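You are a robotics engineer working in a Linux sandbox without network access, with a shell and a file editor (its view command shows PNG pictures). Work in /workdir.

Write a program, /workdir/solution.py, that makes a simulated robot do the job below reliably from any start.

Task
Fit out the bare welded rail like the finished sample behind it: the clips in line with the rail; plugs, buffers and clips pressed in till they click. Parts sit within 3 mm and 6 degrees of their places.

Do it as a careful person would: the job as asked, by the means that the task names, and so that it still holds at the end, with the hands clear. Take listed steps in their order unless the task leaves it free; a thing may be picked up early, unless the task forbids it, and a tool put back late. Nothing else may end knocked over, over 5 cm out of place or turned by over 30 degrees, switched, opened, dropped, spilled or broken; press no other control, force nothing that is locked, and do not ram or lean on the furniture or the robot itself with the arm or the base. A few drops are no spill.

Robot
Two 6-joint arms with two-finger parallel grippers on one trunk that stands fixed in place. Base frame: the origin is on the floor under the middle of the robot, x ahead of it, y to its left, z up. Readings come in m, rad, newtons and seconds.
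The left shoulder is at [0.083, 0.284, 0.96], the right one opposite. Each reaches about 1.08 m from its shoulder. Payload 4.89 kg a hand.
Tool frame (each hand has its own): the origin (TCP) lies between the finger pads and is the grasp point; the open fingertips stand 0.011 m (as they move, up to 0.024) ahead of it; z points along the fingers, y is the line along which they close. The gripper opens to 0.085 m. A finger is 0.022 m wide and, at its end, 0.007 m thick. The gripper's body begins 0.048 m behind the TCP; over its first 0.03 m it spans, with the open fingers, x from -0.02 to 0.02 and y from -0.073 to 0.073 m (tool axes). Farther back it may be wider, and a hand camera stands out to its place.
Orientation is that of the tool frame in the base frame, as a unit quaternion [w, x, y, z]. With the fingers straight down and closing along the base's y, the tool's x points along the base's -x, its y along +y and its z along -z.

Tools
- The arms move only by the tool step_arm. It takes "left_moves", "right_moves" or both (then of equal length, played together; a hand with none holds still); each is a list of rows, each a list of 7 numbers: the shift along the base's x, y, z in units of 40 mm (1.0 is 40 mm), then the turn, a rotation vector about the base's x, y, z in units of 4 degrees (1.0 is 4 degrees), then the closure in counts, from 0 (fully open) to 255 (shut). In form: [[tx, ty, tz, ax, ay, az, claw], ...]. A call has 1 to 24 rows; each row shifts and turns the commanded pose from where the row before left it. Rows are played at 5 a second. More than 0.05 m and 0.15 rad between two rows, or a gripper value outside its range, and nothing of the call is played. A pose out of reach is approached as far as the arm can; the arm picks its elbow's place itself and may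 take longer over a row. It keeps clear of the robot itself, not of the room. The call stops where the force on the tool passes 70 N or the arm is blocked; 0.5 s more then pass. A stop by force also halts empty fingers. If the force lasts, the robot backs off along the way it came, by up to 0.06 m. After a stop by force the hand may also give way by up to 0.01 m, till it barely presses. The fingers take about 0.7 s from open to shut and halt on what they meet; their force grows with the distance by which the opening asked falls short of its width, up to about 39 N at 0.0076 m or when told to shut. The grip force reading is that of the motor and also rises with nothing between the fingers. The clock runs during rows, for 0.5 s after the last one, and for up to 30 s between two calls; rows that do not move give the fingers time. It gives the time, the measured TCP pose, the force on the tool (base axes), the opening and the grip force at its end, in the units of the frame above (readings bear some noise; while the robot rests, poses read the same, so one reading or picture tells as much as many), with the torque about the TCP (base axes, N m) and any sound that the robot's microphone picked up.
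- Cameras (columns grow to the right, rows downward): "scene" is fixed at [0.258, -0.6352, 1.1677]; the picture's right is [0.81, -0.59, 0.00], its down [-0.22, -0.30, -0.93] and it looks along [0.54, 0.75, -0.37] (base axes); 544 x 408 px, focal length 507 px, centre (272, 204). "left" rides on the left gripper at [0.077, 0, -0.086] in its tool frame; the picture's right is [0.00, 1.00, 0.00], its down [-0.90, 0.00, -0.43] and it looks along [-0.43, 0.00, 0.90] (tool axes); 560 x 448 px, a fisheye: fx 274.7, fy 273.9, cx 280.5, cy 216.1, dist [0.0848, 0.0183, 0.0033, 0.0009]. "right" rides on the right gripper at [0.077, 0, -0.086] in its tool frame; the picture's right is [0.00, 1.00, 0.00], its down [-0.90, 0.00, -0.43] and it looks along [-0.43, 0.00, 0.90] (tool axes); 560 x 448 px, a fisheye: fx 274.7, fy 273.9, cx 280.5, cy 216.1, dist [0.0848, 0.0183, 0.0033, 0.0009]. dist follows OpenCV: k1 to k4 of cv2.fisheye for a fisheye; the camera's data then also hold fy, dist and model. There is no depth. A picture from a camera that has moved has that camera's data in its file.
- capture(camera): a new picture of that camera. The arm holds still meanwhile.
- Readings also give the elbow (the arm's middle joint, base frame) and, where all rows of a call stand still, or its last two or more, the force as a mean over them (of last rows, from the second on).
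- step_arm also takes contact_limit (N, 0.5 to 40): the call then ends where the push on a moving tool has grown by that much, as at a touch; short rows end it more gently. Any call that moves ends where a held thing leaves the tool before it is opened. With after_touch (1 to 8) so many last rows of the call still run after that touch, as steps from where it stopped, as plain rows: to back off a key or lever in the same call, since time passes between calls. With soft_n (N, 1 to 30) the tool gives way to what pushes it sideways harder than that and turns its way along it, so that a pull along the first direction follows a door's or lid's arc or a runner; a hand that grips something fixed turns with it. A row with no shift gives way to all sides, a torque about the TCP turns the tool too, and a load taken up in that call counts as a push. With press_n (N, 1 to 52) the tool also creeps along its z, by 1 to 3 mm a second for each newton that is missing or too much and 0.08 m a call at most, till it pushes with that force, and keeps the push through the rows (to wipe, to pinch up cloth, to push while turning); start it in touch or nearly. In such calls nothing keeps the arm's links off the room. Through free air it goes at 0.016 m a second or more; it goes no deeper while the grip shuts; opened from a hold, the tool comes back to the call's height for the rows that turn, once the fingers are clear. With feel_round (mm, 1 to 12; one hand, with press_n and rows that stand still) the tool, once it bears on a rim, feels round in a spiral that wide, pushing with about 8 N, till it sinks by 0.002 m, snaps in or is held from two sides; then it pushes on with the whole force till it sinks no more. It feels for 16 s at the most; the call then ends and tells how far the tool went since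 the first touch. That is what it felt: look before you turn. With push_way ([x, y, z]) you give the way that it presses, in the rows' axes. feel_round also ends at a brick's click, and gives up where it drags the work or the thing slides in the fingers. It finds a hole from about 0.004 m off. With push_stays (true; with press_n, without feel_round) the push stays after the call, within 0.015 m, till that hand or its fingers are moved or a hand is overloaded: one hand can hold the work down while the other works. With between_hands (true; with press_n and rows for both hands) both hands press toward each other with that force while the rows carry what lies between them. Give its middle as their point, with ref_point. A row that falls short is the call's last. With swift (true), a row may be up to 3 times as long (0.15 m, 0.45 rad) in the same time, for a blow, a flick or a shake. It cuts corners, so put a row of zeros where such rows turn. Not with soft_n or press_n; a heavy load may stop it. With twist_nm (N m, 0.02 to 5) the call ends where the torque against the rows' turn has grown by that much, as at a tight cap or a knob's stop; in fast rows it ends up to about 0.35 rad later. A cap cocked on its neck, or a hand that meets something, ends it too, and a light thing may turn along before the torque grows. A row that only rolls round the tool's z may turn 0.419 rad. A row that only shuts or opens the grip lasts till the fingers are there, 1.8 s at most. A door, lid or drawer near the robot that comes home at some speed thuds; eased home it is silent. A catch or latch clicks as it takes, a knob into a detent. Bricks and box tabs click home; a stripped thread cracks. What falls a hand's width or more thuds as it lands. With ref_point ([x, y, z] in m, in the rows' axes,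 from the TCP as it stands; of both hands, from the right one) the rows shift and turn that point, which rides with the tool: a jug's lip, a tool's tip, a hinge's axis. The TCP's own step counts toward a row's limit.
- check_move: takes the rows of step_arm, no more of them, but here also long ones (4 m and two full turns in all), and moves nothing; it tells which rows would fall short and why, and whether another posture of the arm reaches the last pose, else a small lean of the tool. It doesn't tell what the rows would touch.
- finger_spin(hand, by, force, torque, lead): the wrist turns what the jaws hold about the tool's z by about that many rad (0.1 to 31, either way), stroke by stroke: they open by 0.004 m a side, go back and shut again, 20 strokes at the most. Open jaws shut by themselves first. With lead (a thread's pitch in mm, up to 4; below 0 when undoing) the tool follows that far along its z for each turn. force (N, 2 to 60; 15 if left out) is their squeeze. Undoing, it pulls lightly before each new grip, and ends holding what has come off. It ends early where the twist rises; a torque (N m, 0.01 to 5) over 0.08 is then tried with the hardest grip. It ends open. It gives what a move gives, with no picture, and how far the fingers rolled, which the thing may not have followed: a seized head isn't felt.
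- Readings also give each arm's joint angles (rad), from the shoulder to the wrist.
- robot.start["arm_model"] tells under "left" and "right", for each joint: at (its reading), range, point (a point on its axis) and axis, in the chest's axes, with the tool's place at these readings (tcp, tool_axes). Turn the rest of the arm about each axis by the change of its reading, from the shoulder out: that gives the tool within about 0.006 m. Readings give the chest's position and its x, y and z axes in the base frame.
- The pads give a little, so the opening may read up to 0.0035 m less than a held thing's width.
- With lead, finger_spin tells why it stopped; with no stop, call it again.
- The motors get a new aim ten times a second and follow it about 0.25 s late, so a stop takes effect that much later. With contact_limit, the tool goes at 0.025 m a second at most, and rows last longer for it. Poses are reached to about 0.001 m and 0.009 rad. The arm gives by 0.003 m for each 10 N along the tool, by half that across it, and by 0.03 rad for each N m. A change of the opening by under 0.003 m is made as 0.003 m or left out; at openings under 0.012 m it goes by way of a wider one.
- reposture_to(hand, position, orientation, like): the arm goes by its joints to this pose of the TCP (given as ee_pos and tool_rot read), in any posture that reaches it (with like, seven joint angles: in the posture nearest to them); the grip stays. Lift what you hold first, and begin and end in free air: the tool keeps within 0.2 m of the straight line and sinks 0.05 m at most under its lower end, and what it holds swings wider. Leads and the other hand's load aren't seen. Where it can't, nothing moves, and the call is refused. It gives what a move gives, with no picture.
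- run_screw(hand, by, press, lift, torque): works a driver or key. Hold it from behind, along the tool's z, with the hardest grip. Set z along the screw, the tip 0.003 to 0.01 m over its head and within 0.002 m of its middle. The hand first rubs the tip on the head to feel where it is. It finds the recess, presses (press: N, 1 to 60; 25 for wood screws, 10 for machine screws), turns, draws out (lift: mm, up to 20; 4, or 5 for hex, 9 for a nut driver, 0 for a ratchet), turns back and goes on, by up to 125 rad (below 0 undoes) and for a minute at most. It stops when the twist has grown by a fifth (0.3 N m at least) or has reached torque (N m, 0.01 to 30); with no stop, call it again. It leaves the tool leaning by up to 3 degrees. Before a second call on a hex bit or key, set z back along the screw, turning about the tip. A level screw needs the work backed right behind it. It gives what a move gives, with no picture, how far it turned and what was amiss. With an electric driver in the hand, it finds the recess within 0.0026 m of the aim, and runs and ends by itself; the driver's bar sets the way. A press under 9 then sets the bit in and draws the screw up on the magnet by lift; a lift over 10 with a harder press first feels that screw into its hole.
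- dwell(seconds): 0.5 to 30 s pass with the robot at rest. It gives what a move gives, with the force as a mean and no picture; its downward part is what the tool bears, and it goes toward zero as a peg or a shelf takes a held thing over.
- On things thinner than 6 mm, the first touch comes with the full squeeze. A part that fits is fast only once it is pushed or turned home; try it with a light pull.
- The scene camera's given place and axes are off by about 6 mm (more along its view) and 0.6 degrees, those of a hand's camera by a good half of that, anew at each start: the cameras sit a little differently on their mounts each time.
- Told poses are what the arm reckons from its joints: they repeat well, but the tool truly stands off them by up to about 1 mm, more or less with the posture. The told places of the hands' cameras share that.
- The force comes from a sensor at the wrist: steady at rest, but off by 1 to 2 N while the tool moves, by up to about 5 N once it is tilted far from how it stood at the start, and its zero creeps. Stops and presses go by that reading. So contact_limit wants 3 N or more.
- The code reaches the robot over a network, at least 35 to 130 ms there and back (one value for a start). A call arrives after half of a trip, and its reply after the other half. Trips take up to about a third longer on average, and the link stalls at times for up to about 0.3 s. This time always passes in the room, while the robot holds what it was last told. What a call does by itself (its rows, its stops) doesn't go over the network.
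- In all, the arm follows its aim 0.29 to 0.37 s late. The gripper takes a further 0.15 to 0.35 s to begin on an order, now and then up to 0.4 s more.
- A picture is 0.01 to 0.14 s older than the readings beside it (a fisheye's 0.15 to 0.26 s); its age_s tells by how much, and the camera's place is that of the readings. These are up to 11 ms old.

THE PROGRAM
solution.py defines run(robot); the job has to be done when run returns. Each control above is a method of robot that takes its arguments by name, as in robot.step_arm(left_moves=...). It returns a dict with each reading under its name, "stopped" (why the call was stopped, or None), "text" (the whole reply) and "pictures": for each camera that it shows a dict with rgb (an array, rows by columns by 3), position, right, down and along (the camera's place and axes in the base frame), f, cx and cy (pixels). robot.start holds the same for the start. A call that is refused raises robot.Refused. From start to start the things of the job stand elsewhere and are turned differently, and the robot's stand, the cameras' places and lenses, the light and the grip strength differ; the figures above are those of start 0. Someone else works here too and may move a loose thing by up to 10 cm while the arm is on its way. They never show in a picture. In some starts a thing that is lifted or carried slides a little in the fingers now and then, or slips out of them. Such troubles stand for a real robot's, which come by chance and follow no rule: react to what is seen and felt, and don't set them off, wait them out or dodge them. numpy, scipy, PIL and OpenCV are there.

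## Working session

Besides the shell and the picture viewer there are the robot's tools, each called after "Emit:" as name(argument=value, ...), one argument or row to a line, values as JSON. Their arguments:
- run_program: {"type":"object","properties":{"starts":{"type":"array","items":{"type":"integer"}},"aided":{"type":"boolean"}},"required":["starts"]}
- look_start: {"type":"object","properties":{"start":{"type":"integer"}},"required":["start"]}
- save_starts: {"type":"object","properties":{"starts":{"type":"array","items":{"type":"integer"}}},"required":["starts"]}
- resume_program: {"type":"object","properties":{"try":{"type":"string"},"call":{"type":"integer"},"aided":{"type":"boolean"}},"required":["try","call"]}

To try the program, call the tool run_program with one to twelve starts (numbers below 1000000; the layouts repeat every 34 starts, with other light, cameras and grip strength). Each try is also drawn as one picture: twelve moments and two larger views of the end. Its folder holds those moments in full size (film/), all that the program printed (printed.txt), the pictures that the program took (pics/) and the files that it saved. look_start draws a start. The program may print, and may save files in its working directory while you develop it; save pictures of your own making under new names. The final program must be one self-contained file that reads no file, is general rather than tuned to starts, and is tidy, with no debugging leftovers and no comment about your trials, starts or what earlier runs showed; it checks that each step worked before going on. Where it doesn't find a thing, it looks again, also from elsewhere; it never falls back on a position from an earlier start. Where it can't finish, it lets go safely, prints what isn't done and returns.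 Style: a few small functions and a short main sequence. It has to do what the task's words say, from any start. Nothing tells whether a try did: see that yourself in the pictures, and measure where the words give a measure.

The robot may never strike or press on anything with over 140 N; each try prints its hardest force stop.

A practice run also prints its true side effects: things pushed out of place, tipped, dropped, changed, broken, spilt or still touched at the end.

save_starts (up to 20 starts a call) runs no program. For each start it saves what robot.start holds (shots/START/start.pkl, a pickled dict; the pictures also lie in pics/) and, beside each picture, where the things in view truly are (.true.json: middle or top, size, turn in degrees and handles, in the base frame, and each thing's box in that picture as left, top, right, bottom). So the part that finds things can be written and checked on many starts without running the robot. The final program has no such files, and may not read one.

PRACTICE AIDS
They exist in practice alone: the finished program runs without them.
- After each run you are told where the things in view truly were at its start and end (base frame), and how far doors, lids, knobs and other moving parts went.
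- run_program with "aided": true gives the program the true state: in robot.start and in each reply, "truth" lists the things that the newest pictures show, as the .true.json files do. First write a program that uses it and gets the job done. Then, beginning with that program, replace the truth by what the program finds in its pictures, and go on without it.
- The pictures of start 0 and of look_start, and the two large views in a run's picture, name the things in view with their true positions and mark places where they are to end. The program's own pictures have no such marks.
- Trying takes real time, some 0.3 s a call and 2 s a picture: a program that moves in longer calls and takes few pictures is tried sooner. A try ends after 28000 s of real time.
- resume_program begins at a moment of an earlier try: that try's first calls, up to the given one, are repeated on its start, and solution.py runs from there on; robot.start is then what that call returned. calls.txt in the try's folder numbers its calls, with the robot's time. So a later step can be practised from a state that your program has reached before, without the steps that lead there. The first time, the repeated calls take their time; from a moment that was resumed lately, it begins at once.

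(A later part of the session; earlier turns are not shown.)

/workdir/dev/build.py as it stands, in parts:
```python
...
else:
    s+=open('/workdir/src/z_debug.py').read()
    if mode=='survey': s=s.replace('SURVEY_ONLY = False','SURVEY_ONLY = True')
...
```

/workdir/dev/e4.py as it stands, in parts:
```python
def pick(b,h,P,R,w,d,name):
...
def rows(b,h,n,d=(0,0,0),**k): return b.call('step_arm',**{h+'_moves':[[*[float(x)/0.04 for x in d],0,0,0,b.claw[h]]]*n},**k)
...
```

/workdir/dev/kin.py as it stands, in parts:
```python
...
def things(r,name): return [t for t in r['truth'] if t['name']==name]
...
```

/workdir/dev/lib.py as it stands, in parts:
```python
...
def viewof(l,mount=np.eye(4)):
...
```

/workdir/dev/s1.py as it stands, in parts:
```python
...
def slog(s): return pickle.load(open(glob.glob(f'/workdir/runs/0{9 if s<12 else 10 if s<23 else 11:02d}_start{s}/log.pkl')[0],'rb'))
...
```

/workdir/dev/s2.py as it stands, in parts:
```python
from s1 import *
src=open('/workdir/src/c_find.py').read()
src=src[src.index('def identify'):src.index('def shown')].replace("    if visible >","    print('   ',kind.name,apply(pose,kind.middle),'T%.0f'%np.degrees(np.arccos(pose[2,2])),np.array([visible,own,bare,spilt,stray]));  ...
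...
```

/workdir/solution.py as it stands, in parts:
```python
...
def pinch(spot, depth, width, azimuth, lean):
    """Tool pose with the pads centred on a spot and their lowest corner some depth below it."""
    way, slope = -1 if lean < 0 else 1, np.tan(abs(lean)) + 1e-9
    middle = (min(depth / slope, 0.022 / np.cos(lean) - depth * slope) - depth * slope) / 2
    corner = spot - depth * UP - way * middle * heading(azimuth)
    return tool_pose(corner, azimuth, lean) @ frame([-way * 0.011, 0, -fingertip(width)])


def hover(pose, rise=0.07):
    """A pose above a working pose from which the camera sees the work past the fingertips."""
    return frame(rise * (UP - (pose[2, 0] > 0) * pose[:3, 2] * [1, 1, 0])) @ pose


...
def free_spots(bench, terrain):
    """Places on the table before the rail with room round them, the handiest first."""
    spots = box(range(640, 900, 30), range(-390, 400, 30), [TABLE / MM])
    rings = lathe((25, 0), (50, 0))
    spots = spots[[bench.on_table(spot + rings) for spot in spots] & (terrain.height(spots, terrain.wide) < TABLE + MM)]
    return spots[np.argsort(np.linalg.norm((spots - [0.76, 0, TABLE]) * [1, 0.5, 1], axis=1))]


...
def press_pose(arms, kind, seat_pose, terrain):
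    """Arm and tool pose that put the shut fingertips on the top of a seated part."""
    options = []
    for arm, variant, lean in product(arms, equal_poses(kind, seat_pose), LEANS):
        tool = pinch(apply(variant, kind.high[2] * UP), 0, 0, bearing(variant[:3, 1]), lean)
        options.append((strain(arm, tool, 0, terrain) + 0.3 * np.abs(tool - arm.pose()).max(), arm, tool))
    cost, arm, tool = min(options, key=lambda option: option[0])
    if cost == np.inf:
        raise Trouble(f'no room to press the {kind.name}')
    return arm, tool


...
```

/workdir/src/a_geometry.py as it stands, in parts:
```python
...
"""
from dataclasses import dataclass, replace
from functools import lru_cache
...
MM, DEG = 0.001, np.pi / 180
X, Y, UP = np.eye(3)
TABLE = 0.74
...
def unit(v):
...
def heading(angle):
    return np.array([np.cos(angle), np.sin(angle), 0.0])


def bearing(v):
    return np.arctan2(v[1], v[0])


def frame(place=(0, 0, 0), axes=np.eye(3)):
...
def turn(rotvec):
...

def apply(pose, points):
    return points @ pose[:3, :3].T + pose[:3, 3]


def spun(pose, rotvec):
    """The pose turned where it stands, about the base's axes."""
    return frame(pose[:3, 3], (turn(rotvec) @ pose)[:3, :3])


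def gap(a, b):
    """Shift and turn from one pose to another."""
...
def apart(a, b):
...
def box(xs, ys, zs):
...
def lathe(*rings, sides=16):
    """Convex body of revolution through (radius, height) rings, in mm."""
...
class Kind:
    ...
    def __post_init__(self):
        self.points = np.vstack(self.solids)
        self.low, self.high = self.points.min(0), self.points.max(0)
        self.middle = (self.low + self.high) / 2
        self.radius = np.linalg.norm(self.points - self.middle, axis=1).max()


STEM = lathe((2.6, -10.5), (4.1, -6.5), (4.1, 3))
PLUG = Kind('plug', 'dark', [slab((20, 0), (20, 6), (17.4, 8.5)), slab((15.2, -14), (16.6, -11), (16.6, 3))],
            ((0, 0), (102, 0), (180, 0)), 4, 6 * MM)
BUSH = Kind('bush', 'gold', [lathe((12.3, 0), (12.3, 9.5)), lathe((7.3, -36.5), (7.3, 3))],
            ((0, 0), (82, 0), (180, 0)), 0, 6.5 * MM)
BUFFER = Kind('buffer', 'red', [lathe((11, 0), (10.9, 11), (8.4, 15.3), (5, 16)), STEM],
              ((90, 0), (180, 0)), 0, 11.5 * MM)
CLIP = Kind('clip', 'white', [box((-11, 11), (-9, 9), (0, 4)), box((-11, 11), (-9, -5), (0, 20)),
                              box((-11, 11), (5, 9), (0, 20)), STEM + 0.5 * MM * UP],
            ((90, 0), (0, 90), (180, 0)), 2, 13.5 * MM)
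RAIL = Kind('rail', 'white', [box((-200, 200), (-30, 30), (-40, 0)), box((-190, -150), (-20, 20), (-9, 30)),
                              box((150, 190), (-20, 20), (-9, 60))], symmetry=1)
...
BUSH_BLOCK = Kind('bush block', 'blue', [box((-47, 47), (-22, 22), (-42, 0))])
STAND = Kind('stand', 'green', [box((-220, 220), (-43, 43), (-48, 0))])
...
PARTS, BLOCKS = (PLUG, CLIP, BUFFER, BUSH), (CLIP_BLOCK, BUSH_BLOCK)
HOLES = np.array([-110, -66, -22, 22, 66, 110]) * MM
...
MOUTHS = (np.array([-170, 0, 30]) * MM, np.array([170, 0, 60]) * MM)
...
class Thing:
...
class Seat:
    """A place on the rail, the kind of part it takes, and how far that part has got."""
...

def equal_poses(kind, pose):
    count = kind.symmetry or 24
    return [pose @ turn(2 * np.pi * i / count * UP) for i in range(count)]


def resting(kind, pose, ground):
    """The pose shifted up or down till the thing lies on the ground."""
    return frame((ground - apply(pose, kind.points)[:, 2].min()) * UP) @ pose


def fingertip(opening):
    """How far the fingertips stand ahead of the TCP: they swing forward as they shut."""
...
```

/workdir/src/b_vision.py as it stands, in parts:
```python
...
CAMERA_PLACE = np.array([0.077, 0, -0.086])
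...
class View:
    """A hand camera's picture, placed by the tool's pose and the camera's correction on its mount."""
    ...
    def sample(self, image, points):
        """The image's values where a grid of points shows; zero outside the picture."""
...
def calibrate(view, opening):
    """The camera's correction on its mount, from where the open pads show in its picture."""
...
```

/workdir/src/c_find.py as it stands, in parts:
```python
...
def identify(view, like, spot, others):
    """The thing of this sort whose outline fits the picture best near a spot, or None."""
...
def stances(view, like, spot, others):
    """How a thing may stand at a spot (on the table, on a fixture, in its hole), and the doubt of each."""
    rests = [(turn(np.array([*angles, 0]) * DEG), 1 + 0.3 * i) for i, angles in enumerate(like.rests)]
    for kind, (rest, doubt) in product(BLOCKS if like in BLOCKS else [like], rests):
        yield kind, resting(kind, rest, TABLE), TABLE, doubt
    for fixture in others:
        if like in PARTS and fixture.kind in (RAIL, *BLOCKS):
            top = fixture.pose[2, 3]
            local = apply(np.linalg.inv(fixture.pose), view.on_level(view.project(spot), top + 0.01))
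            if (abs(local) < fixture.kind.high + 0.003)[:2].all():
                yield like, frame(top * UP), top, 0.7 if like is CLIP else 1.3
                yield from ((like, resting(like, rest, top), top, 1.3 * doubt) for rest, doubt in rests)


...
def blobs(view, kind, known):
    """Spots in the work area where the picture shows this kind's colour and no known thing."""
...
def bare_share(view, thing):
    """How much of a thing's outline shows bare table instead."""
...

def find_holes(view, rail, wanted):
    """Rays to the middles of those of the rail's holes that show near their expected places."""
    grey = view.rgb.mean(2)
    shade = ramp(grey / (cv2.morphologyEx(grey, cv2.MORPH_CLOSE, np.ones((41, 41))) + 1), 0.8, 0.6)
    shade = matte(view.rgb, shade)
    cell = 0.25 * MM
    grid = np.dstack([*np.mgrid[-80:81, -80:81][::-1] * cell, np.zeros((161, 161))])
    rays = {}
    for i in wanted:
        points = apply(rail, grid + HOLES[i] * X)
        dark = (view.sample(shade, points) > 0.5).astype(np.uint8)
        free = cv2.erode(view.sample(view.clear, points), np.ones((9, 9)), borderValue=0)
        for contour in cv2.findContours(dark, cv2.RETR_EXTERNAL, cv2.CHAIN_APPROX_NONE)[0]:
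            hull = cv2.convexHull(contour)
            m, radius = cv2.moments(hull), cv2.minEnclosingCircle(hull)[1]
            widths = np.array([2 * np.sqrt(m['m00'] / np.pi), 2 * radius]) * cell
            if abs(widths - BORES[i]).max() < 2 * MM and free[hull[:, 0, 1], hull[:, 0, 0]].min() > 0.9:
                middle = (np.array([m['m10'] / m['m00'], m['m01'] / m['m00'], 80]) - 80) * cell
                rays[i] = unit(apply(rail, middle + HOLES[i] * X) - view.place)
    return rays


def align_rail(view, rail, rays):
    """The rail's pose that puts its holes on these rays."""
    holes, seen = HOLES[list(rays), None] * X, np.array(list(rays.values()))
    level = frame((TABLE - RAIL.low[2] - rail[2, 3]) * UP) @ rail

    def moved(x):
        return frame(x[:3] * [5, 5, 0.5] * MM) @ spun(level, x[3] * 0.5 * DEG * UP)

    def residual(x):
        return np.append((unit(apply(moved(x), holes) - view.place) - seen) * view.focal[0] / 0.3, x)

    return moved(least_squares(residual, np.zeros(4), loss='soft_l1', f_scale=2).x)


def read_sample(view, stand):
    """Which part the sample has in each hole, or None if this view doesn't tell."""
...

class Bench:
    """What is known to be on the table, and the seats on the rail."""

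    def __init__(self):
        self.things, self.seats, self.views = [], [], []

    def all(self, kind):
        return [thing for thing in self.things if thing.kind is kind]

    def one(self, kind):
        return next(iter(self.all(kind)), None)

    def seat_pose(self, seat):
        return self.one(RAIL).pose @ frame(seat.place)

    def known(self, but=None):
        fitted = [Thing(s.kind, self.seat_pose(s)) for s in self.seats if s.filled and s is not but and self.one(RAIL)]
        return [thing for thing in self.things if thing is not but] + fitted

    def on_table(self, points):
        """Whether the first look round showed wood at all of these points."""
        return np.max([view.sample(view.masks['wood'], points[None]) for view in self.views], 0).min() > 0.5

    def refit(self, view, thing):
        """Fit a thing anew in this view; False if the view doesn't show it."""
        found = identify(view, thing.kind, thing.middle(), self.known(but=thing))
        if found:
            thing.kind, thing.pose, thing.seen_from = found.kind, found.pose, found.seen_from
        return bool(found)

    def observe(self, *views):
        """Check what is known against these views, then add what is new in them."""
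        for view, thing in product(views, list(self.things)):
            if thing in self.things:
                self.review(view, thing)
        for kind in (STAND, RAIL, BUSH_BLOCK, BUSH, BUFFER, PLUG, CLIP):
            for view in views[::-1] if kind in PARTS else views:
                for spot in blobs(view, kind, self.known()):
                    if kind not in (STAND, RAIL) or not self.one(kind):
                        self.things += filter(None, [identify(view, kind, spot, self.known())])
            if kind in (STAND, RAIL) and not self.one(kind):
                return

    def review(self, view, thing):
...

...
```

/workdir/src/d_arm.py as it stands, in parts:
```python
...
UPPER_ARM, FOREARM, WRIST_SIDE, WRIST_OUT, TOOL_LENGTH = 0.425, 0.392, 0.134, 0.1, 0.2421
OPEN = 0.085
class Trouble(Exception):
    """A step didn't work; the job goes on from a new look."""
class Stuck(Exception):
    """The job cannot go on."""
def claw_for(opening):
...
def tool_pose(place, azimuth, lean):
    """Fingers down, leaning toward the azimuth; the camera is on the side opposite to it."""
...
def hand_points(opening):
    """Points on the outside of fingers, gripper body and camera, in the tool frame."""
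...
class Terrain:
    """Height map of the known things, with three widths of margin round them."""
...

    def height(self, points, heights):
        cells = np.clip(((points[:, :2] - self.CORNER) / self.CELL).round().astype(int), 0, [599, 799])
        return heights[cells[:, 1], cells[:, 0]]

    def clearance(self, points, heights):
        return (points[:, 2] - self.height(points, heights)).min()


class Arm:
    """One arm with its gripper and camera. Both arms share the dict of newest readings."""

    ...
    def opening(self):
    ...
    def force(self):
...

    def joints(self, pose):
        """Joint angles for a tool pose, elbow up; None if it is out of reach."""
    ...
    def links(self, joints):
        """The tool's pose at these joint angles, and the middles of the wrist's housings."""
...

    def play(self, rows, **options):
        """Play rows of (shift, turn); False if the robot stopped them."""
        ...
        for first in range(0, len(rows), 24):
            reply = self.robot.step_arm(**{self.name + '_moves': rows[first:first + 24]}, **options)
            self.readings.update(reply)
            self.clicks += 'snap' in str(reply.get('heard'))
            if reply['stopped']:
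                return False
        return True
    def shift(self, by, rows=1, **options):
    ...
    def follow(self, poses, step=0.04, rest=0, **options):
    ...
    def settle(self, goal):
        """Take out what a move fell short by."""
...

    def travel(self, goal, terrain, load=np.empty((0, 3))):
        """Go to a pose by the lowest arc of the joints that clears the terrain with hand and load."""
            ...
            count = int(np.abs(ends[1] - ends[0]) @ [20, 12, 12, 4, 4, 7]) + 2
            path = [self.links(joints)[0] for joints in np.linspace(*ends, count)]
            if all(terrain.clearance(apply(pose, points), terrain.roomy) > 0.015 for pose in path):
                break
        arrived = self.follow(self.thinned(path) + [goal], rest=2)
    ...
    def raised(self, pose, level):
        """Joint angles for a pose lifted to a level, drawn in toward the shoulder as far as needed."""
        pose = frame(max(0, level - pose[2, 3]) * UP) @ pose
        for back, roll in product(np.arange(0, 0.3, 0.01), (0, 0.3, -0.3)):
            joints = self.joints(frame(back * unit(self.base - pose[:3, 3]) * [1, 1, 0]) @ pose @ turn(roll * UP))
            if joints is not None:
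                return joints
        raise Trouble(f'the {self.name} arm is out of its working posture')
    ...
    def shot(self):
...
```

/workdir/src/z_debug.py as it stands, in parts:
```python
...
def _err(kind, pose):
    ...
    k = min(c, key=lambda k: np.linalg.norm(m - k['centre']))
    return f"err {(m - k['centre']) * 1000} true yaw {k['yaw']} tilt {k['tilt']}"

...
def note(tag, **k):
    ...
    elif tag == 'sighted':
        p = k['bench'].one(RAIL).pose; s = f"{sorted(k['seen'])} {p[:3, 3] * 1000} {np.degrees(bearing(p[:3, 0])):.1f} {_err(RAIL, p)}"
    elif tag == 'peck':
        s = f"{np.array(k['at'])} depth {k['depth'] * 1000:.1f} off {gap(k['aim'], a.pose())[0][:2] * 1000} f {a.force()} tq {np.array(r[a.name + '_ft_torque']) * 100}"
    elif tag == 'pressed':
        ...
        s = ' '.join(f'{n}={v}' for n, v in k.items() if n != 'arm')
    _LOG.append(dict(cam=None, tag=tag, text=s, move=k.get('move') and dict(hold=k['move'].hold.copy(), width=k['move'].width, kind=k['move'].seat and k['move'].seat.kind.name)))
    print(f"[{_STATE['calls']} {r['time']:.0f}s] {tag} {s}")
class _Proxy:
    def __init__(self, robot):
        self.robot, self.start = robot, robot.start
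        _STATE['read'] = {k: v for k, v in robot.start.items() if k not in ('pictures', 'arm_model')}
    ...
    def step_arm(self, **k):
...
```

```bash
cd /workdir; cp -r src src_v1; python3 - <<'EOF'
p='src/a_geometry.py'; s=open(p).read()
s=s.replace('''    return np.array([np.cos(angle), np.sin(angle), 0.0])''','''    return np.stack([np.cos(angle), np.sin(angle), np.zeros_like(angle, float)], -1)''')
s=s.replace('''    return np.arctan2(v[1], v[0])
''','''    return np.arctan2(v[..., 1], v[..., 0])


def dot(a, b):
    return (a * b).sum(-1)
''')
s=s.replace('''def apply(pose, points):
    return points @ pose[:3, :3].T + pose[:3, 3]
''','''def apply(pose, points):
    """Points carried by a pose, or by each of a stack of poses."""
    place = pose[:3, 3] if pose.ndim == 2 else pose[:, None, :3, 3]
    return points @ pose[..., :3, :3].swapaxes(-1, -2) + place


def lifted(pose, rise):
    return pose + np.multiply.outer(rise, frame(UP) - frame())
''')
s=s.replace('''        self.radius = np.linalg.norm(self.points - self.middle, axis=1).max()
''','''        self.radius = np.linalg.norm(self.points - self.middle, axis=1).max()
        self.spins = np.array([turn(angle * DEG * UP) for angle in range(0, 360, 360 // (self.symmetry or 24))])
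        self.rests = [turn(np.array([*angles, 0]) * DEG) for angles in self.rests]
''')
a=s.index("def equal_poses"); b=s.index("def resting")
s=s[:a]+s[b:]
s=s.replace("return frame((ground - apply(pose, kind.points)[:, 2].min()) * UP) @ pose","return lifted(pose, ground - apply(pose, kind.points)[:, 2].min())")
s=s.replace("from dataclasses import dataclass, replace","from dataclasses import dataclass")
open(p,'w').write(s)

p='src/c_find.py'; s=open(p).read()
s=s.replace("rests = [(turn(np.array([*angles, 0]) * DEG), 1 + 0.3 * i) for i, angles in enumerate(like.rests)]","rests = [(rest, 1 + 0.3 * i) for i, rest in enumerate(like.rests)]")
s=s.replace("level = frame((TABLE - RAIL.low[2] - rail[2, 3]) * UP) @ rail","level = resting(RAIL, rail, TABLE)")
a=s.index("class Bench")
s=s[:a]+'''class Bench:
    """What is known to be on the table, and the seats on the rail."""

    def __init__(self):
        self.things, self.seats, self.views = [], [], []

    def all(self, kind):
        return [thing for thing in self.things if thing.kind is kind]

    def one(self, kind):
        return next(iter(self.all(kind)), None)

    def seat_pose(self, seat):
        return self.one(RAIL).pose @ frame(seat.place)

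    def known(self, but=None):
        fitted = [Thing(seat.kind, self.seat_pose(seat)) for seat in self.seats if seat.filled and seat is not but]
        return [thing for thing in self.things if thing is not but] + fitted

    def forget(self, thing):
        self.things = [other for other in self.things if other is not thing]

    def on_table(self, points):
        """Whether the first look round showed wood at all of these points."""
        return np.max([view.sample(view.masks['wood'], points[None]) for view in self.views], 0).min() > 0.5

    def observe(self, *views):
        """Check what is known against these views, then add what is new in them."""
        for view in views:
            for thing in self.things:
                self.review(view, thing)
        for kind in (STAND, RAIL, BUSH_BLOCK, BUSH, BUFFER, PLUG, CLIP):
            for view in views[::-1] if kind in PARTS else views:
                for spot in blobs(view, kind, self.known()):
                    if kind not in (STAND, RAIL) or not self.one(kind):
                        self.things += filter(None, [identify(view, kind, spot, self.known())])
            if kind in (STAND, RAIL) and not self.one(kind):
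                return

    def review(self, view, thing):
        """Refit a thing that has shifted or is seen from much nearer; drop it if it has gone."""
        bare = bare_share(view, thing) / (1 if thing.kind in PARTS else 0.5)
        nearer = np.linalg.norm(thing.middle() - view.place) < 0.7 * thing.seen_from
        whole = view.sample(view.clear, apply(thing.pose, thing.kind.points)[None]).mean() > 0.85
        if (bare > 0.3 or nearer and whole) and not self.refit(view, thing) and bare > 0.6:
            thing.seen_from = np.inf
            if thing.kind is not RAIL or not self.seats:
                self.forget(thing)

    def refit(self, view, thing):
        """Fit a thing anew in this view; False if the view doesn't show it."""
        found = identify(view, thing.kind, thing.middle(), self.known(but=thing))
        if found:
            flip = thing.kind is RAIL and self.seats and found.pose[:3, 0] @ thing.pose[:3, 0] < 0
            thing.kind, thing.seen_from = found.kind, found.seen_from
            thing.pose = found.pose @ turn(np.pi * UP) if flip else found.pose
        return bool(found)

    def sight_rail(self, view):
        """Place the rail exactly by its holes; gives those that were seen open."""
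        rail = self.one(RAIL)
        rays, reverse = (find_holes(view, pose) for pose in (rail.pose, rail.pose @ turn(np.pi * UP)))
        if len(reverse) > len(rays) + 1 and not self.seats:
            rail.pose, rays = rail.pose @ turn(np.pi * UP), reverse
        if rays:
            rail.pose = align_rail(view, rail.pose, rays)
        for seat in self.seats:
            if seat.hole in rays:
                seat.filled = seat.done = False
        return set(rays)
'''
s=s.replace("def find_holes(view, rail, wanted):","def find_holes(view, rail):").replace("    for i in wanted:\n","    for i in range(len(HOLES)):\n")
open(p,'w').write(s)

p='src/d_arm.py'; s=open(p).read()
a=s.index("    def height(self, points, heights):"); b=s.index("class Arm")
s=s[:a]+'''    def height(self, points, heights):
        cells = np.clip(((points[..., :2] - self.CORNER) / self.CELL).round().astype(int), 0, [599, 799])
        return heights[cells[..., 1], cells[..., 0]]

    def clearance(self, points, heights):
        return (points[..., 2] - self.height(points, heights)).min(-1)


'''+s[b:]
a=s.index("    def joints(self, pose):"); b=s.index("    def play(")
s=s[:a]+'''    def posture(self, poses):
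        """For tool poses, elbow up: joint angles, whether they are in reach, and where the wrist's housings are."""
        x, y, z, place = np.moveaxis(poses[..., :3, :], -1, 0)
        wrist = place - TOOL_LENGTH * z - self.base
        span = np.linalg.norm(wrist[..., :2], axis=-1)
        swing = bearing(wrist) + self.side * np.arcsin(np.minimum(1, WRIST_SIDE / span))
        out, across = heading(swing), heading(swing + np.pi / 2)
        pitch = np.arctan2(dot(z, out), -z[..., 2])
        link = out * np.cos(pitch)[..., None] + UP * np.sin(pitch)[..., None]
        inner = wrist - WRIST_OUT * link
        reach, rise = dot(inner, out), inner[..., 2]
        bend = (reach ** 2 + rise ** 2 - UPPER_ARM ** 2 - FOREARM ** 2) / (2 * UPPER_ARM * FOREARM)
        elbow = np.arccos(np.clip(bend, -1, 1))
        shoulder = np.arctan2(reach, rise) - np.arctan2(FOREARM * np.sin(elbow), UPPER_ARM + FOREARM * bend)
        roll = self.side * np.arctan2(-dot(link, y), -dot(link, x))
        joints = np.stack([swing, shoulder, elbow, pitch, np.arcsin(dot(z, across)), roll], -1)
        housings = [wrist] + [inner + share * self.side * WRIST_SIDE * across for share in (0, 0.5, 1)]
        return joints, (bend > -0.8) & (bend < 0.965) & (abs(roll) < 2.98), self.base + np.stack(housings, -2)

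    def tool_at(self, joints):
        swing, shoulder, elbow, pitch, yaw, roll = joints
        out, across = heading(swing), heading(swing + np.pi / 2)
        forearm = sum(length * (out * np.sin(angle) + UP * np.cos(angle))
                      for length, angle in ((UPPER_ARM, shoulder), (FOREARM, shoulder + elbow)))
        link = out * np.cos(pitch) + UP * np.sin(pitch)
        z = (out * np.sin(pitch) - UP * np.cos(pitch)) * np.cos(yaw) + across * np.sin(yaw)
        x = apply(turn(-self.side * roll * z), -link)
        place = self.base + forearm - self.side * WRIST_SIDE * across + WRIST_OUT * link + TOOL_LENGTH * z
        return frame(place, np.column_stack([x, np.cross(z, x), z]))

'''+s[b:]
s=s.replace('''            reply = self.robot.step_arm(**{self.name + '_moves': rows[first:first + 24]}, **options)
''','''            try:
                reply = self.robot.step_arm(**{self.name + '_moves': rows[first:first + 24]}, **options)
            except self.robot.Refused as refusal:
                raise Trouble(f'the robot refused a move: {refusal}')
''')
s=s.replace('''            path = [self.links(joints)[0] for joints in np.linspace(*ends, count)]
            if all(terrain.clearance(apply(pose, points), terrain.roomy) > 0.015 for pose in path):
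''','''            path = [self.tool_at(joints) for joints in np.linspace(*ends, count)]
            if terrain.clearance(apply(np.array(path), points), terrain.roomy).min() > 0.015:
''')
s=s.replace('''        pose = frame(max(0, level - pose[2, 3]) * UP) @ pose
''','''        pose = lifted(pose, max(0, level - pose[2, 3]))
        inward = unit(self.base - pose[:3, 3]) * [1, 1, 0]
''')
s=s.replace('''            joints = self.joints(frame(back * unit(self.base - pose[:3, 3]) * [1, 1, 0]) @ pose @ turn(roll * UP))
            if joints is not None:
''','''            joints, in_reach, _ = self.posture(frame(back * inward) @ pose @ turn(roll * UP))
            if in_reach:
''')
open(p,'w').write(s)

p='src/z_debug.py'; s=open(p).read()
s=s.replace("self.robot, self.start = robot, robot.start","self.robot, self.start, self.Refused = robot, robot.start, robot.Refused")
s=s.replace('''{_err(RAIL, p)}"
''','''{_err(RAIL, p)}"
        if 'move' in k: s += ' HELD ' + _err(k['move'].kind, a.pose() @ k['move'].hold)
''')
s=s.replace("kind=k['move'].seat and k['move'].seat.kind.name","kind=k['move'].kind.name")
s=s.replace('''f"err {(m - k['centre']) * 1000} true yaw {k['yaw']} tilt {k['tilt']}"''','''f"err {(m - k['centre']) * 1000} y{k['yaw']:.0f} t{k['tilt']}"''')
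open(p,'w').write(s)
EOF
cat > src/e_plan.py <<'EOF'


# ---------------------------------------------------------------- planning

LEANS = np.array([0, 12, -12, 24, -24, 37, -37, 45, -45, 53, -53]) * DEG
SLACK = 10 * MM      # how much wider than a part the fingers stand before and after holding it


@dataclass
class Grip:
    """A way to hold a part."""
    kind: Kind
    hold: np.ndarray             # the part's pose in the tool frame
    width: float
    cost: float
    exact: bool = True           # whether the pads keep the part as it lay


@dataclass
class Move(Grip):
    """A grip with which an arm takes a part and brings it to a seat or, with no seat, to a free spot."""
    arm: Arm = None
    pick: np.ndarray = None      # the tool's pose at the beginning
    goal: np.ndarray = None      # the part's pose at the end
    short: float = 0.0           # how far above the goal the fingers have to stop
    seat: Seat = None


def cheapest(moves):
    return min((move for move in moves if move and move.cost < np.inf), key=lambda move: move.cost, default=None)


def pinch(spot, depth, width, azimuth, lean):
    """Tool pose with the pads centred on a spot and their lowest corner some depth below it."""
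    way, slope = -1 if lean < 0 else 1, np.tan(abs(lean)) + 1e-9
    middle = (min(depth / slope, 0.022 / np.cos(lean) - depth * slope) - depth * slope) / 2
    corner = spot - depth * UP - way * middle * heading(azimuth)
    return tool_pose(corner, azimuth, lean) @ frame([-way * 0.011, 0, -fingertip(width)])


def hover(pose, rise=0.07):
    """A pose above a working pose from which the camera sees the work past the fingertips."""
    return frame(rise * (UP - (pose[2, 0] > 0) * pose[:3, 2] * [1, 1, 0])) @ pose


def repeats(poses, earlier):
    """For each pose, how many of the earlier ones are much like it."""
    return sum((abs(poses - old)[:, :3] < [0.3, 0.3, 0.3, 0.03]).all((1, 2)) for old in earlier)


def strain(arm, poses, opening, terrain):
    """How awkward it is to work at each tool pose; infinite where it is out of reach or something is in the way."""
    joints, in_reach, housings = arm.posture(poses)
    _, _, elbow, pitch, _, roll = joints.T
    points = apply(poses, hand_points(round(opening, 3)))
    free = (terrain.clearance(points, terrain.tight) > 0.5 * MM) & (terrain.clearance(housings, terrain.wide) > 0.07)
    cramped = terrain.clearance(points, terrain.roomy) < 0.5 * MM
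    cost = (cramped + 2 * repeats(poses, arm.failed_at) + 1 + poses[:, 2, 2] + 0.5 * (poses[:, 2, 0] < -0.5)
            + 3 * np.maximum(0, 0.9 - elbow) + np.maximum(0, -0.4 - pitch) + 0.03 * roll ** 2
            + 3 * np.maximum(0, abs(roll) - 2.7) + 0.1 * abs(poses - arm.pose()).max((1, 2)))
    return np.where(free & in_reach & arm.posture(lifted(poses, 0.08))[1], cost, np.inf)


def grips(kind, pose, ground):
    """The ways to hold a part squarely where it lies."""
    floor = pose[2, 3] if pose[2, 2] > 0.9 else ground
    axes = [axis for axis in range(3) if abs(pose[2, axis]) < 0.1 and (axis != 1 or kind is CLIP)]
    for axis, way, lean in product(axes, (1,) if abs(pose[2, 2]) > 0.9 else (1, -1), LEANS):
        width = kind.high[axis] - kind.low[axis]
        spot = apply(pose, (kind.middle[2] if axis == 2 else kind.grip) * UP)
        tool = pinch(spot, spot[2] - floor - 2 * MM, width, bearing(way * pose[:3, axis]) - np.pi / 2, lean)
        yield Grip(kind, np.linalg.inv(tool) @ pose, width, 1.5 * (axis > 0))


def rough_grips(kind, pose, ground):
    """Ways to get hold of a hemmed-in part at any angle and off its middle, good enough to move it clear."""
    head = apply(pose, kind.grip * UP)
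    for azimuth, lean, off in product(np.arange(0, 360, 15) * DEG, LEANS[[0, 3, 5]], (0, 6 * MM, -6 * MM)):
        side = heading(azimuth + np.pi / 2)
        span = (apply(pose, kind.points) - head) @ side
        spot = head + side * (span.min() + span.max()) / 2 + off * heading(azimuth)
        tool = pinch(spot, min(spot[2] - ground - 2 * MM, 9 * MM), np.ptp(span), azimuth, lean)
        yield Grip(kind, np.linalg.inv(tool) @ pose, np.ptp(span), 6 + 100 * abs(off), exact=False)


def holding(arm, grip, poses, terrain, leeway=MM):
    """For each pose of a part: the cost of holding it there, the tool's pose, and how far short of it to stop."""
    tools = poses[:, None] @ grip.kind.spins @ np.linalg.inv(grip.hold)
    costs, shorts = np.full(tools.shape[:2], np.inf), np.zeros(tools.shape[:2])
    usable = (abs(tools[..., 2, 1]) < 0.1) & (tools[..., 2, 2] < -np.cos(54 * DEG))
    usable[usable] = arm.posture(tools[usable])[1]
    if usable.any():
        points = np.vstack([hand_points(round(grip.width + extra, 3)) for extra in (0, SLACK)])
        short = np.maximum(0, 1.5 * MM - terrain.clearance(apply(tools[usable], points), terrain.tight))
        cost = strain(arm, lifted(tools[usable], short), grip.width + SLACK, terrain) + 60 * short
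        costs[usable], shorts[usable] = np.where(short < leeway, cost, np.inf), short
    best = np.arange(len(poses)), costs.argmin(1)
    return costs[best], tools[best], shorts[best]


def picks(arms, ways, part, terrain):
    """The beginnings of moves: each arm with each of these grips that it can take the part with."""
    for grip, arm in product(ways, arms):
        (cost,), (tool,), _ = holding(arm, grip, part.pose[None], terrain)
        if cost < np.inf:
            yield Move(**dict(vars(grip), cost=grip.cost + cost), arm=arm, pick=tool)


def carried(move, goals, terrain, onward=0, seats=None):
    """The move, carried on to the best of these goals; onward is the cost of what follows from each."""
    leeway = min(-move.kind.low[2] - 5 * MM, 25 * MM) if seats else MM
    costs, tools, shorts = holding(move.arm, move, goals, terrain, leeway)
    best = np.argmin(costs + onward)
    return replace(move, cost=move.cost + (costs + onward)[best], hold=np.linalg.inv(tools[best]) @ goals[best],
                   goal=goals[best], short=shorts[best], seat=seats and seats[best])


def free_spots(bench, terrain):
    """Places on the table before the rail with room round them, the handiest first."""
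    spots = box(range(640, 900, 40), range(-400, 401, 40), [TABLE / MM])
    rings = lathe((25, 0), (50, 0))
    spots = spots[[bench.on_table(spot + rings) for spot in spots] & (terrain.height(spots, terrain.wide) < TABLE + MM)]
    return spots[np.argsort(np.linalg.norm((spots - [0.76, 0, TABLE]) * [1, 0.5, 1], axis=1))]


def stopovers(bench, arms, seats, terrain):
    """Poses on the table from which a part can be taken straight to one of these seats, and the cost of that."""
    kind, targets = seats[0].kind, np.array([bench.seat_pose(seat) for seat in seats])
    spots, goals, costs = free_spots(bench, terrain)[:40], [], []
    for rank, rest in enumerate(rest for rest in kind.rests[:2] if rest[2, 2] > -0.9):
        rest = resting(kind, rest, TABLE)
        yaws = range(0, 90 if rest[2, 2] > 0.9 else 360, 30)
        poses = np.array([frame(spot * [1, 1, 0]) @ turn(yaw * DEG * UP) @ rest for spot in spots for yaw in yaws])
        onward = np.full(len(poses), np.inf)
        for grip, arm in product(grips(kind, rest, TABLE) if len(poses) else [], arms):
            last = carried(Move(**vars(grip), arm=arm), targets, terrain, seats=seats)
            if last.cost < np.inf:
                onward = np.minimum(onward, last.cost + 3 * rank + holding(arm, grip, poses, terrain)[0])
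        goals += list(poses[onward < np.inf])
        costs += list(onward[onward < np.inf])
    return np.array(goals), np.array(costs)


def plan(bench, arms, part, seats):
    """The best move that gets a part to one of these seats, or a step nearer to one; None if there is none."""
    terrain = Terrain(bench.known(but=part))
    ground = terrain.height(part.middle(), terrain.tight)
    ground = ground if ground < apply(part.pose, part.kind.points)[:, 2].min() + 12 * MM else TABLE
    targets = np.array([bench.seat_pose(seat) for seat in seats])
    moves = list(picks(arms, grips(part.kind, part.pose, ground), part, terrain))
    direct = cheapest(carried(move, targets, terrain, seats=seats) for move in moves)
    if direct and direct.cost < 4:
        return direct
    goals, onward = stopovers(bench, arms, seats, terrain)
    if not len(goals):
        return direct
    best = cheapest([direct, *(carried(move, goals, terrain, onward + 1) for move in moves)])
    rough = [] if best else picks(arms, rough_grips(part.kind, part.pose, ground), part, terrain)
    return best or cheapest(carried(move, goals, terrain, onward) for move in sorted(rough, key=lambda m: m.cost)[:12])


def easiest(arms, poses, costs):
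    """The arm and the pose with the lowest of the costs, given per arm; None if all are infinite."""
    which, best = np.unravel_index(np.argmin(costs), (len(arms), len(poses)))
    return (arms[which], poses[best]) if costs[which][best] < np.inf else None


def press_pose(arms, kind, seat_pose, terrain):
    """Arm and tool pose that put the shut fingertips on the top of a seated part."""
    top = apply(seat_pose, kind.high[2] * UP)
    poses = np.array([pinch(top, 0, 0, bearing(spin[:3, 1]), lean) for spin in seat_pose @ kind.spins for lean in LEANS])
    best = easiest(arms, poses, [strain(arm, poses, 0, terrain) + 0.2 * abs(poses - arm.pose()).max((1, 2)) for arm in arms])
    if not best:
        raise Trouble(f'no room to press the {kind.name}')
    return best


def viewpoint(arms, target, terrain, slant, used):
    """Arm and tool pose that show a target from about this slant; rather not one that was used before."""
    for distance in (0.27, 0.37, 0.5, 0.7):
        ways = np.array(list(product(range(-180, 180, 30), range(-36, 61, 12)))) * DEG
        poses = np.array([frame(-distance * tool_pose(target, azimuth, tilt)[:3, 2])
                          @ tool_pose(target, azimuth, tilt - 12 * DEG) @ frame(-CAMERA_PLACE) for azimuth, tilt in ways])
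        roomy = terrain.clearance(apply(poses, hand_points(OPEN)), terrain.wide) > 0.02
        costs = np.where(roomy, 2 * abs(abs(ways[:, 1]) - slant) + 2 * repeats(poses, used), np.inf)
        best = easiest(arms, poses, [costs + strain(arm, poses, OPEN, terrain) for arm in arms])
        if best:
            return best
    raise Trouble('no way to look there')
EOF
sed -i 's/^from dataclasses import dataclass$/from dataclasses import dataclass, replace/' src/a_geometry.py
cat > src/f_job.py <<'EOF'


# ---------------------------------------------------------------- the job

PECKS = sorted(([i * 1.4 + j % 2 * 0.7, j * 1.2] for i in range(-3, 4) for j in range(-2, 3)),
               key=lambda p: np.hypot(p[0], 1.6 * p[1]))[:17]
SEARCH = [(0.95, 0.2), (0.95, -0.2), (0.75, 0), (0.75, 0.35), (0.75, -0.35), (1.05, 0), (1.0, 0.4), (1.0, -0.4)]


class Job:
    def __init__(self, robot):
        self.robot, self.bench = robot, Bench()
        readings = dict(robot.start)
        self.arms = [Arm(robot, name, readings) for name in ('left', 'right')]
        self.held, self.looked, self.searches = None, [], 0

    # -- getting about and looking

    def go(self, arm, pose):
        """Move one arm, with the other one out of its way."""
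        terrain = Terrain(self.bench.known())
        for other in self.arms:
            if other is not arm:
                self.park(other)
        while terrain.clearance(apply(pose, hand_points(round(arm.opening(), 3))), terrain.tight) < 0:
            pose = lifted(pose, 0.015)
        arm.travel(pose, terrain, apply(self.held.hold, self.held.kind.points) if self.held else np.empty((0, 3)))

    def park(self, arm):
        home = tool_pose([0.5, 0.5 * arm.side, 1.05], 0, 0)
        if apart(arm.pose(), home) > 0.02:
            arm.travel(home, Terrain(self.bench.known()), np.empty((0, 3)))

    def look(self, target, slant=0.0):
        """Look at a place, from somewhere new each time."""
        arm, pose = viewpoint(self.arms, target, Terrain(self.bench.known()), slant, self.looked)
        self.looked.append(pose)
        arm.claw = claw_for(OPEN)
        self.go(arm, pose)
        view = arm.view()
        self.bench.observe(view)
        return view

    def survey(self):
        """Look over the whole table with both hands, and calibrate their cameras on the way."""
        far, near = [], []
        for arm in self.arms:
            shots = []
            arm.grip(OPEN)
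            for x, z, lean in ((0.68, 1.06, 40 * DEG), (0.70, 1.00, 12 * DEG)):
                self.go(arm, tool_pose([x, 0.18 * arm.side, z], 0, lean))
                shots.append(arm.shot())
            pictures = [self.robot.start['pictures'][arm.name]] + [shot[0] for shot in shots]
            brightest = dict(pictures[1], rgb=np.max([picture['rgb'] for picture in pictures], 0))
            arm.mount = calibrate(View(brightest, *shots[0][1:], np.eye(4)), OPEN)
            far.append(View(*shots[0], arm.mount))
            near.append(View(*shots[1], arm.mount))
        self.bench.views = far + near
        self.bench.observe(*self.bench.views)

    def search(self):
        """Look at the next of some places all over the table."""
        if self.searches >= 2 * len(SEARCH):
            raise Stuck('the search found nothing more')
        self.searches += 1
        self.look(np.array([*SEARCH[(self.searches - 1) % len(SEARCH)], TABLE]))

    def check_rail(self):
        """Place the rail by its holes, and see which of them are still open."""
        open_holes = len(HOLES) - sum(seat.filled and seat.hole is not None for seat in self.bench.seats)
        view = self.look(self.bench.one(RAIL).pose[:3, 3], 25 * DEG)
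        rail = self.bench.one(RAIL)
        seen = self.bench.sight_rail(view) if rail else set()
        if not rail or len(seen) < open_holes - 1:
            raise Trouble('the holes of the rail are not to be seen')
        note('sighted', seen=seen, bench=self.bench)  #D
        rail.seen_from = 0

    def read_seats(self):
        """The seats, with the kind of part that the sample has in each."""
        views, stand = self.bench.views, self.bench.one(STAND)
        for _ in range(4):
            kinds = next(filter(None, (read_sample(view, stand) for view in views)), None)
            if kinds:
                self.bench.seats = [Seat(PLUG, mouth) for mouth in MOUTHS]
                self.bench.seats += [Seat(kind, HOLES[i] * X, i) for i, kind in enumerate(kinds)]
                note('surveyed', bench=self.bench)  #D
                return
            views = [self.look(apply(stand.pose, 0.045 * UP), 55 * DEG)]
        raise Stuck('the sample cannot be read')

    # -- handling the parts

    def inspect(self, part, move, seats):
        """Look closely at a part from over its pick pose, and plan again by what that shows."""
        for _ in range(4):
            arm, planned = move.arm, move.pick
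            arm.claw = claw_for(move.width + SLACK)
            self.go(arm, hover(planned))
            view = arm.view()
            self.bench.observe(view)
            if part not in self.bench.things or not self.bench.refit(view, part):
                self.bench.forget(part)
                raise Trouble(f'the {part.kind.name} is no longer where it was')
            note('hover', part=part, arm=arm)  #D
            move = plan(self.bench, self.arms, part, seats)
            if not move:
                raise Trouble(f'no way to take the {part.kind.name}')
            if move.arm is arm and np.abs(move.pick - planned).max() < 0.35 and apart(move.pick, planned) < 0.02:
                note('move', move=move)  #D
                return move
        arm.failed_at.append(planned)
        raise Trouble(f'the {part.kind.name} looks different each time')

    def take(self, part, move):
        arm = move.arm
        arm.claw = claw_for(move.width + SLACK)
        self.go(arm, lifted(move.pick, 0.025))
        self.bench.forget(part)
        down = arm.follow([move.pick], 0.005, contact_limit=12) or gap(arm.pose(), move.pick)[0][2] > -2 * MM
        if down:
            arm.settle(move.pick)
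            off = apply(np.linalg.inv(arm.pose()), move.pick[:3, 3])
            move.hold = frame(off * [1, 0, 1]) @ move.hold
            arm.grip(0)
        note('gripped', arm=arm, move=move)  #D
        if not down or not move.width - (4 if move.exact else 12) * MM < arm.opening() < move.width + 2 * MM:
            arm.failed_at.append(move.pick)
            raise Trouble(f'missed the {part.kind.name}')
        self.held = move
        arm.shift(0.02 * UP, 2)
        self.check_hold()

    def still_held(self):
        return self.held and self.held.arm.opening() > self.held.width - (6 if self.held.exact else 14) * MM

    def check_hold(self):
        if not self.still_held():
            raise Trouble(f'the {self.held.kind.name} has slipped out of the fingers')

    def let_go(self):
        move, self.held = self.held, None
        move.arm.grip(move.width + SLACK)
        move.arm.shift((0, 0, 0), 2)
        move.arm.shift(0.04 * UP, 3)

    def set_down(self, tool):
        """Lower the held part to this tool pose, or till it touches, and leave it there."""
        arm = self.held.arm
        self.go(arm, lifted(tool, 0.02))
        self.check_hold()
        arm.follow([tool], 0.004, contact_limit=5)
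        self.let_go()

    def move_aside(self, move):
        self.set_down(lifted(move.goal @ np.linalg.inv(move.hold), move.short + 0.5 * MM))
        self.bench.things.append(Thing(move.kind, move.goal))

    def insert(self, move):
        """Carry the held part to its seat, feel it into the hole and press it home if the grip allows."""
        arm, seat, rail, stem = move.arm, move.seat, self.bench.one(RAIL), -move.kind.low[2]
        on_rail = np.linalg.inv(rail.pose) @ move.goal
        self.go(arm, hover(lifted(move.goal @ np.linalg.inv(move.hold), stem), 0.055))
        self.check_hold()
        view = arm.view()
        self.bench.review(view, rail)
        seen = self.bench.sight_rail(view)
        note('sighted', arm=arm, seen=seen, bench=self.bench, move=move)  #D
        if rail.seen_from > 0 and not seen:
            raise Trouble('the rail has moved')
        seated, clicks = rail.pose @ on_rail @ np.linalg.inv(move.hold), arm.clicks
        self.go(arm, lifted(seated, stem + 0.012))
        seat.tries += 1
        if not self.peck(seated, stem, max(move.short, 0.5 * MM if seat.kind is BUSH else 2.5 * MM)):
            arm.failed_at.append(seated)
            raise Trouble(f'the {seat.kind.name} does not go into its hole')
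        seat.filled = True
        if seat.kind is BUSH:
            seat.done = arm.pose()[2, 3] - seated[2, 3] < 2.5 * MM
        elif move.short < 0.5 * MM:
            seat.done = self.press(arm, clicks)
        self.let_go()

    def peck(self, seated, stem, stop):
        """Lower the held part's stem at points round the aim till it sinks in."""
        arm, side, top = self.held.arm, seated[:3, 1], stem + 3.5 * MM
        for along, across in PECKS:
            aim = frame((along * np.cross(side, UP) + across * side) * MM + top * UP) @ seated
            arm.follow([aim], 0.01, rest=1)
            arm.settle(aim)
            arm.shift((stop - top) * UP, int((top - stop) / (3 * MM)) + 1, contact_limit=8)
            self.check_hold()
            height = arm.pose()[2, 3] - seated[2, 3]
            note('peck', arm=arm, at=(along, across), depth=stem - height, aim=aim)  #D
            if height < stem - 3.8 * MM:
                return True
            arm.shift(max(0, top - height) * UP)
        return False

    def press(self, arm, clicks):
        """Push straight down, harder step by step, till a further click is heard; then ease off."""
        rest = arm.force()
        for _ in range(16):
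            load = arm.force() - rest
            if arm.clicks > clicks or load[2] > 52 or not arm.shift(load * [0.25, 0.25, 0] * MM - 4 * MM * UP, 2):
                break
        note('pressed', arm=arm, load=arm.force() - rest, click=arm.clicks > clicks)  #D
        for _ in range(5):
            load = arm.force() - rest
            if load[2] > 7:
                arm.shift(0.45 * MM * load, 2)
        return arm.clicks > clicks

    def press_home(self, seat):
        """Press a part that stands in its hole with the shut fingertips."""
        seat.tries += 1
        arm, tool = press_pose(self.arms, seat.kind, self.bench.seat_pose(seat), Terrain(self.bench.known(but=seat)))
        arm.claw, clicks = claw_for(0), arm.clicks
        self.go(arm, lifted(tool, 0.018))
        arm.settle(lifted(tool, 0.018))
        seat.filled = not arm.shift(-0.027 * UP, 9, contact_limit=6)
        height = arm.pose()[2, 3] - tool[2, 3]
        note('touch', arm=arm, height=height, tool=tool)  #D
        seat.done = seat.filled and (abs(height) < 3 * MM if seat.kind is BUSH else self.press(arm, clicks))
        arm.shift(0.04 * UP, 3)
        if not seat.done:
            arm.failed_at.append(tool)
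            self.bench.one(RAIL).seen_from = np.inf
            raise Trouble(f'the {seat.kind.name} has not gone home')

    def fit_next(self, todo):
        """Bring the part that is easiest to fit to its seat, or a step nearer; False if none can be taken."""
        for kind in PARTS:
            seats = [seat for seat in todo if seat.kind is kind]
            parts = {part: plan(self.bench, self.arms, part, seats) for part in self.bench.all(kind) if seats}
            part = min(filter(parts.get, parts), key=lambda part: parts[part].cost, default=None)
            if part:
                move = self.inspect(part, parts[part], seats)
                self.take(part, move)
                self.insert(move) if move.seat else self.move_aside(move)
                return True
        return False

    # -- the sequence

    def step(self):
        """Do the next thing that is due; False once a last look shows nothing left to do."""
        bench = self.bench
        todo = [seat for seat in bench.seats if not seat.done and seat.tries < 6]
        if not bench.views:
            self.survey()
        elif not (bench.one(RAIL) and bench.one(STAND)):
            self.search()
        elif bench.one(RAIL).seen_from > 0:
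            self.check_rail()
        elif not bench.seats:
            self.read_seats()
        elif not todo:
            self.check_rail()
            return any(not seat.done and seat.tries < 6 for seat in bench.seats)
        elif any(seat.filled for seat in todo):
            self.press_home(next(seat for seat in todo if seat.filled))
        elif not self.fit_next(todo):
            self.search()
        return True

    def recover(self):
        """After trouble: put back what is held, draw the hand clear and look at where it was."""
        for arm in self.arms:
            if self.still_held() and self.held.arm is arm:
                arm.shift(0.02 * UP, 2)
                self.set_down(lifted(self.held.pick, MM))
            if arm.pose()[2, 3] < 0.95:
                self.held = None
                arm.grip(min(OPEN, arm.opening() + SLACK))
                arm.shift(0.05 * UP, 3)
                self.look(arm.pose()[:3, 3] * [1, 1, 0] + TABLE * UP)

    def finish(self):
        """Take both hands clear and tell what isn't done."""
        for arm in self.arms:
            with suppress(Trouble):
                self.park(arm)
        left = [seat.kind.name for seat in self.bench.seats if not seat.done] if self.bench.seats else ['everything']
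        print('Not done: ' + ', '.join(left) if left else 'The rail is fitted out like the sample.')


def run(robot):
    job = Job(robot)
    for _ in range(80):
        try:
            if not job.step():
                break
        except Trouble as trouble:
            print('Trouble:', trouble)
            with suppress(Trouble):
                job.recover()
        except Stuck as reason:
            print('Giving up:', reason)
            break
    job.finish()
EOF
sed -i 's/^from dataclasses import/from contextlib import suppress\nfrom dataclasses import/' src/a_geometry.py
sed -i 's/def travel(self, goal, terrain, load=np.empty((0, 3))):/def travel(self, goal, terrain, load):/' src/d_arm.py
cat > dev/t7.py <<'EOF'
# offline planning on surveyed layouts
from s1 import *
KINDS={k.name:k for k in (*PARTS,*BLOCKS,RAIL,STAND)}
def world(s):
    b=Bench(); b.things=[Thing(KINDS[n],p) for n,p in pickle.load(open(f'../v/b{s}.pkl','rb')) if p[0,3]<1.33]
    b.views=[viewof(l) for l in slog(s) if l['cam'] and l['tag']!='start'][:4]
    b.seats=[Seat(PLUG,m) for m in MOUTHS]+[Seat(k,HOLES[i]*X,i) for i,k in enumerate([CLIP,BUSH,BUFFER,CLIP,BUFFER,BUSH])]
    rd={h+k:v for h,y in(('left',.5),('right',-.5)) for k,v in(('_ee_pos',[.5,y,1.05]),('_tool_rot',[0,0,1,0]))}
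    return b,[Arm(None,h,rd) for h in('left','right')]
def lean(p): return np.degrees(np.arcsin(-p[2,0]))
def one(s):
    b,arms=world(s); out=[]; t=time.time()
    for _ in range(20):
        todo=[s for s in b.seats if not s.filled]; move=None
        for kind in PARTS:
            seats=[s for s in todo if s.kind is kind]
            ms=[(plan(b,arms,p,seats),p) for p in b.all(kind) if seats]
            move,part=min((m for m in ms if m[0]),key=lambda m:m[0].cost,default=(None,None))
            if move: break
        if not move: break
        end=move.goal@np.linalg.inv(move.hold)
        e=[move.arm.raised(p,.82) for p in (move.pick,end)]; path=np.array([move.arm.tool_at(j)[:3,3] for j in np.linspace(*e,30)])
        dev=min(move.pick[0,3],end[0,3])-path[:,0].min()
        if move.seat:
            move.seat.filled=True; b.things.remove(part)
            if move.short>.0005: press_pose(arms,kind,b.seat_pose(move.seat),Terrain(b.known(but=move.seat)))
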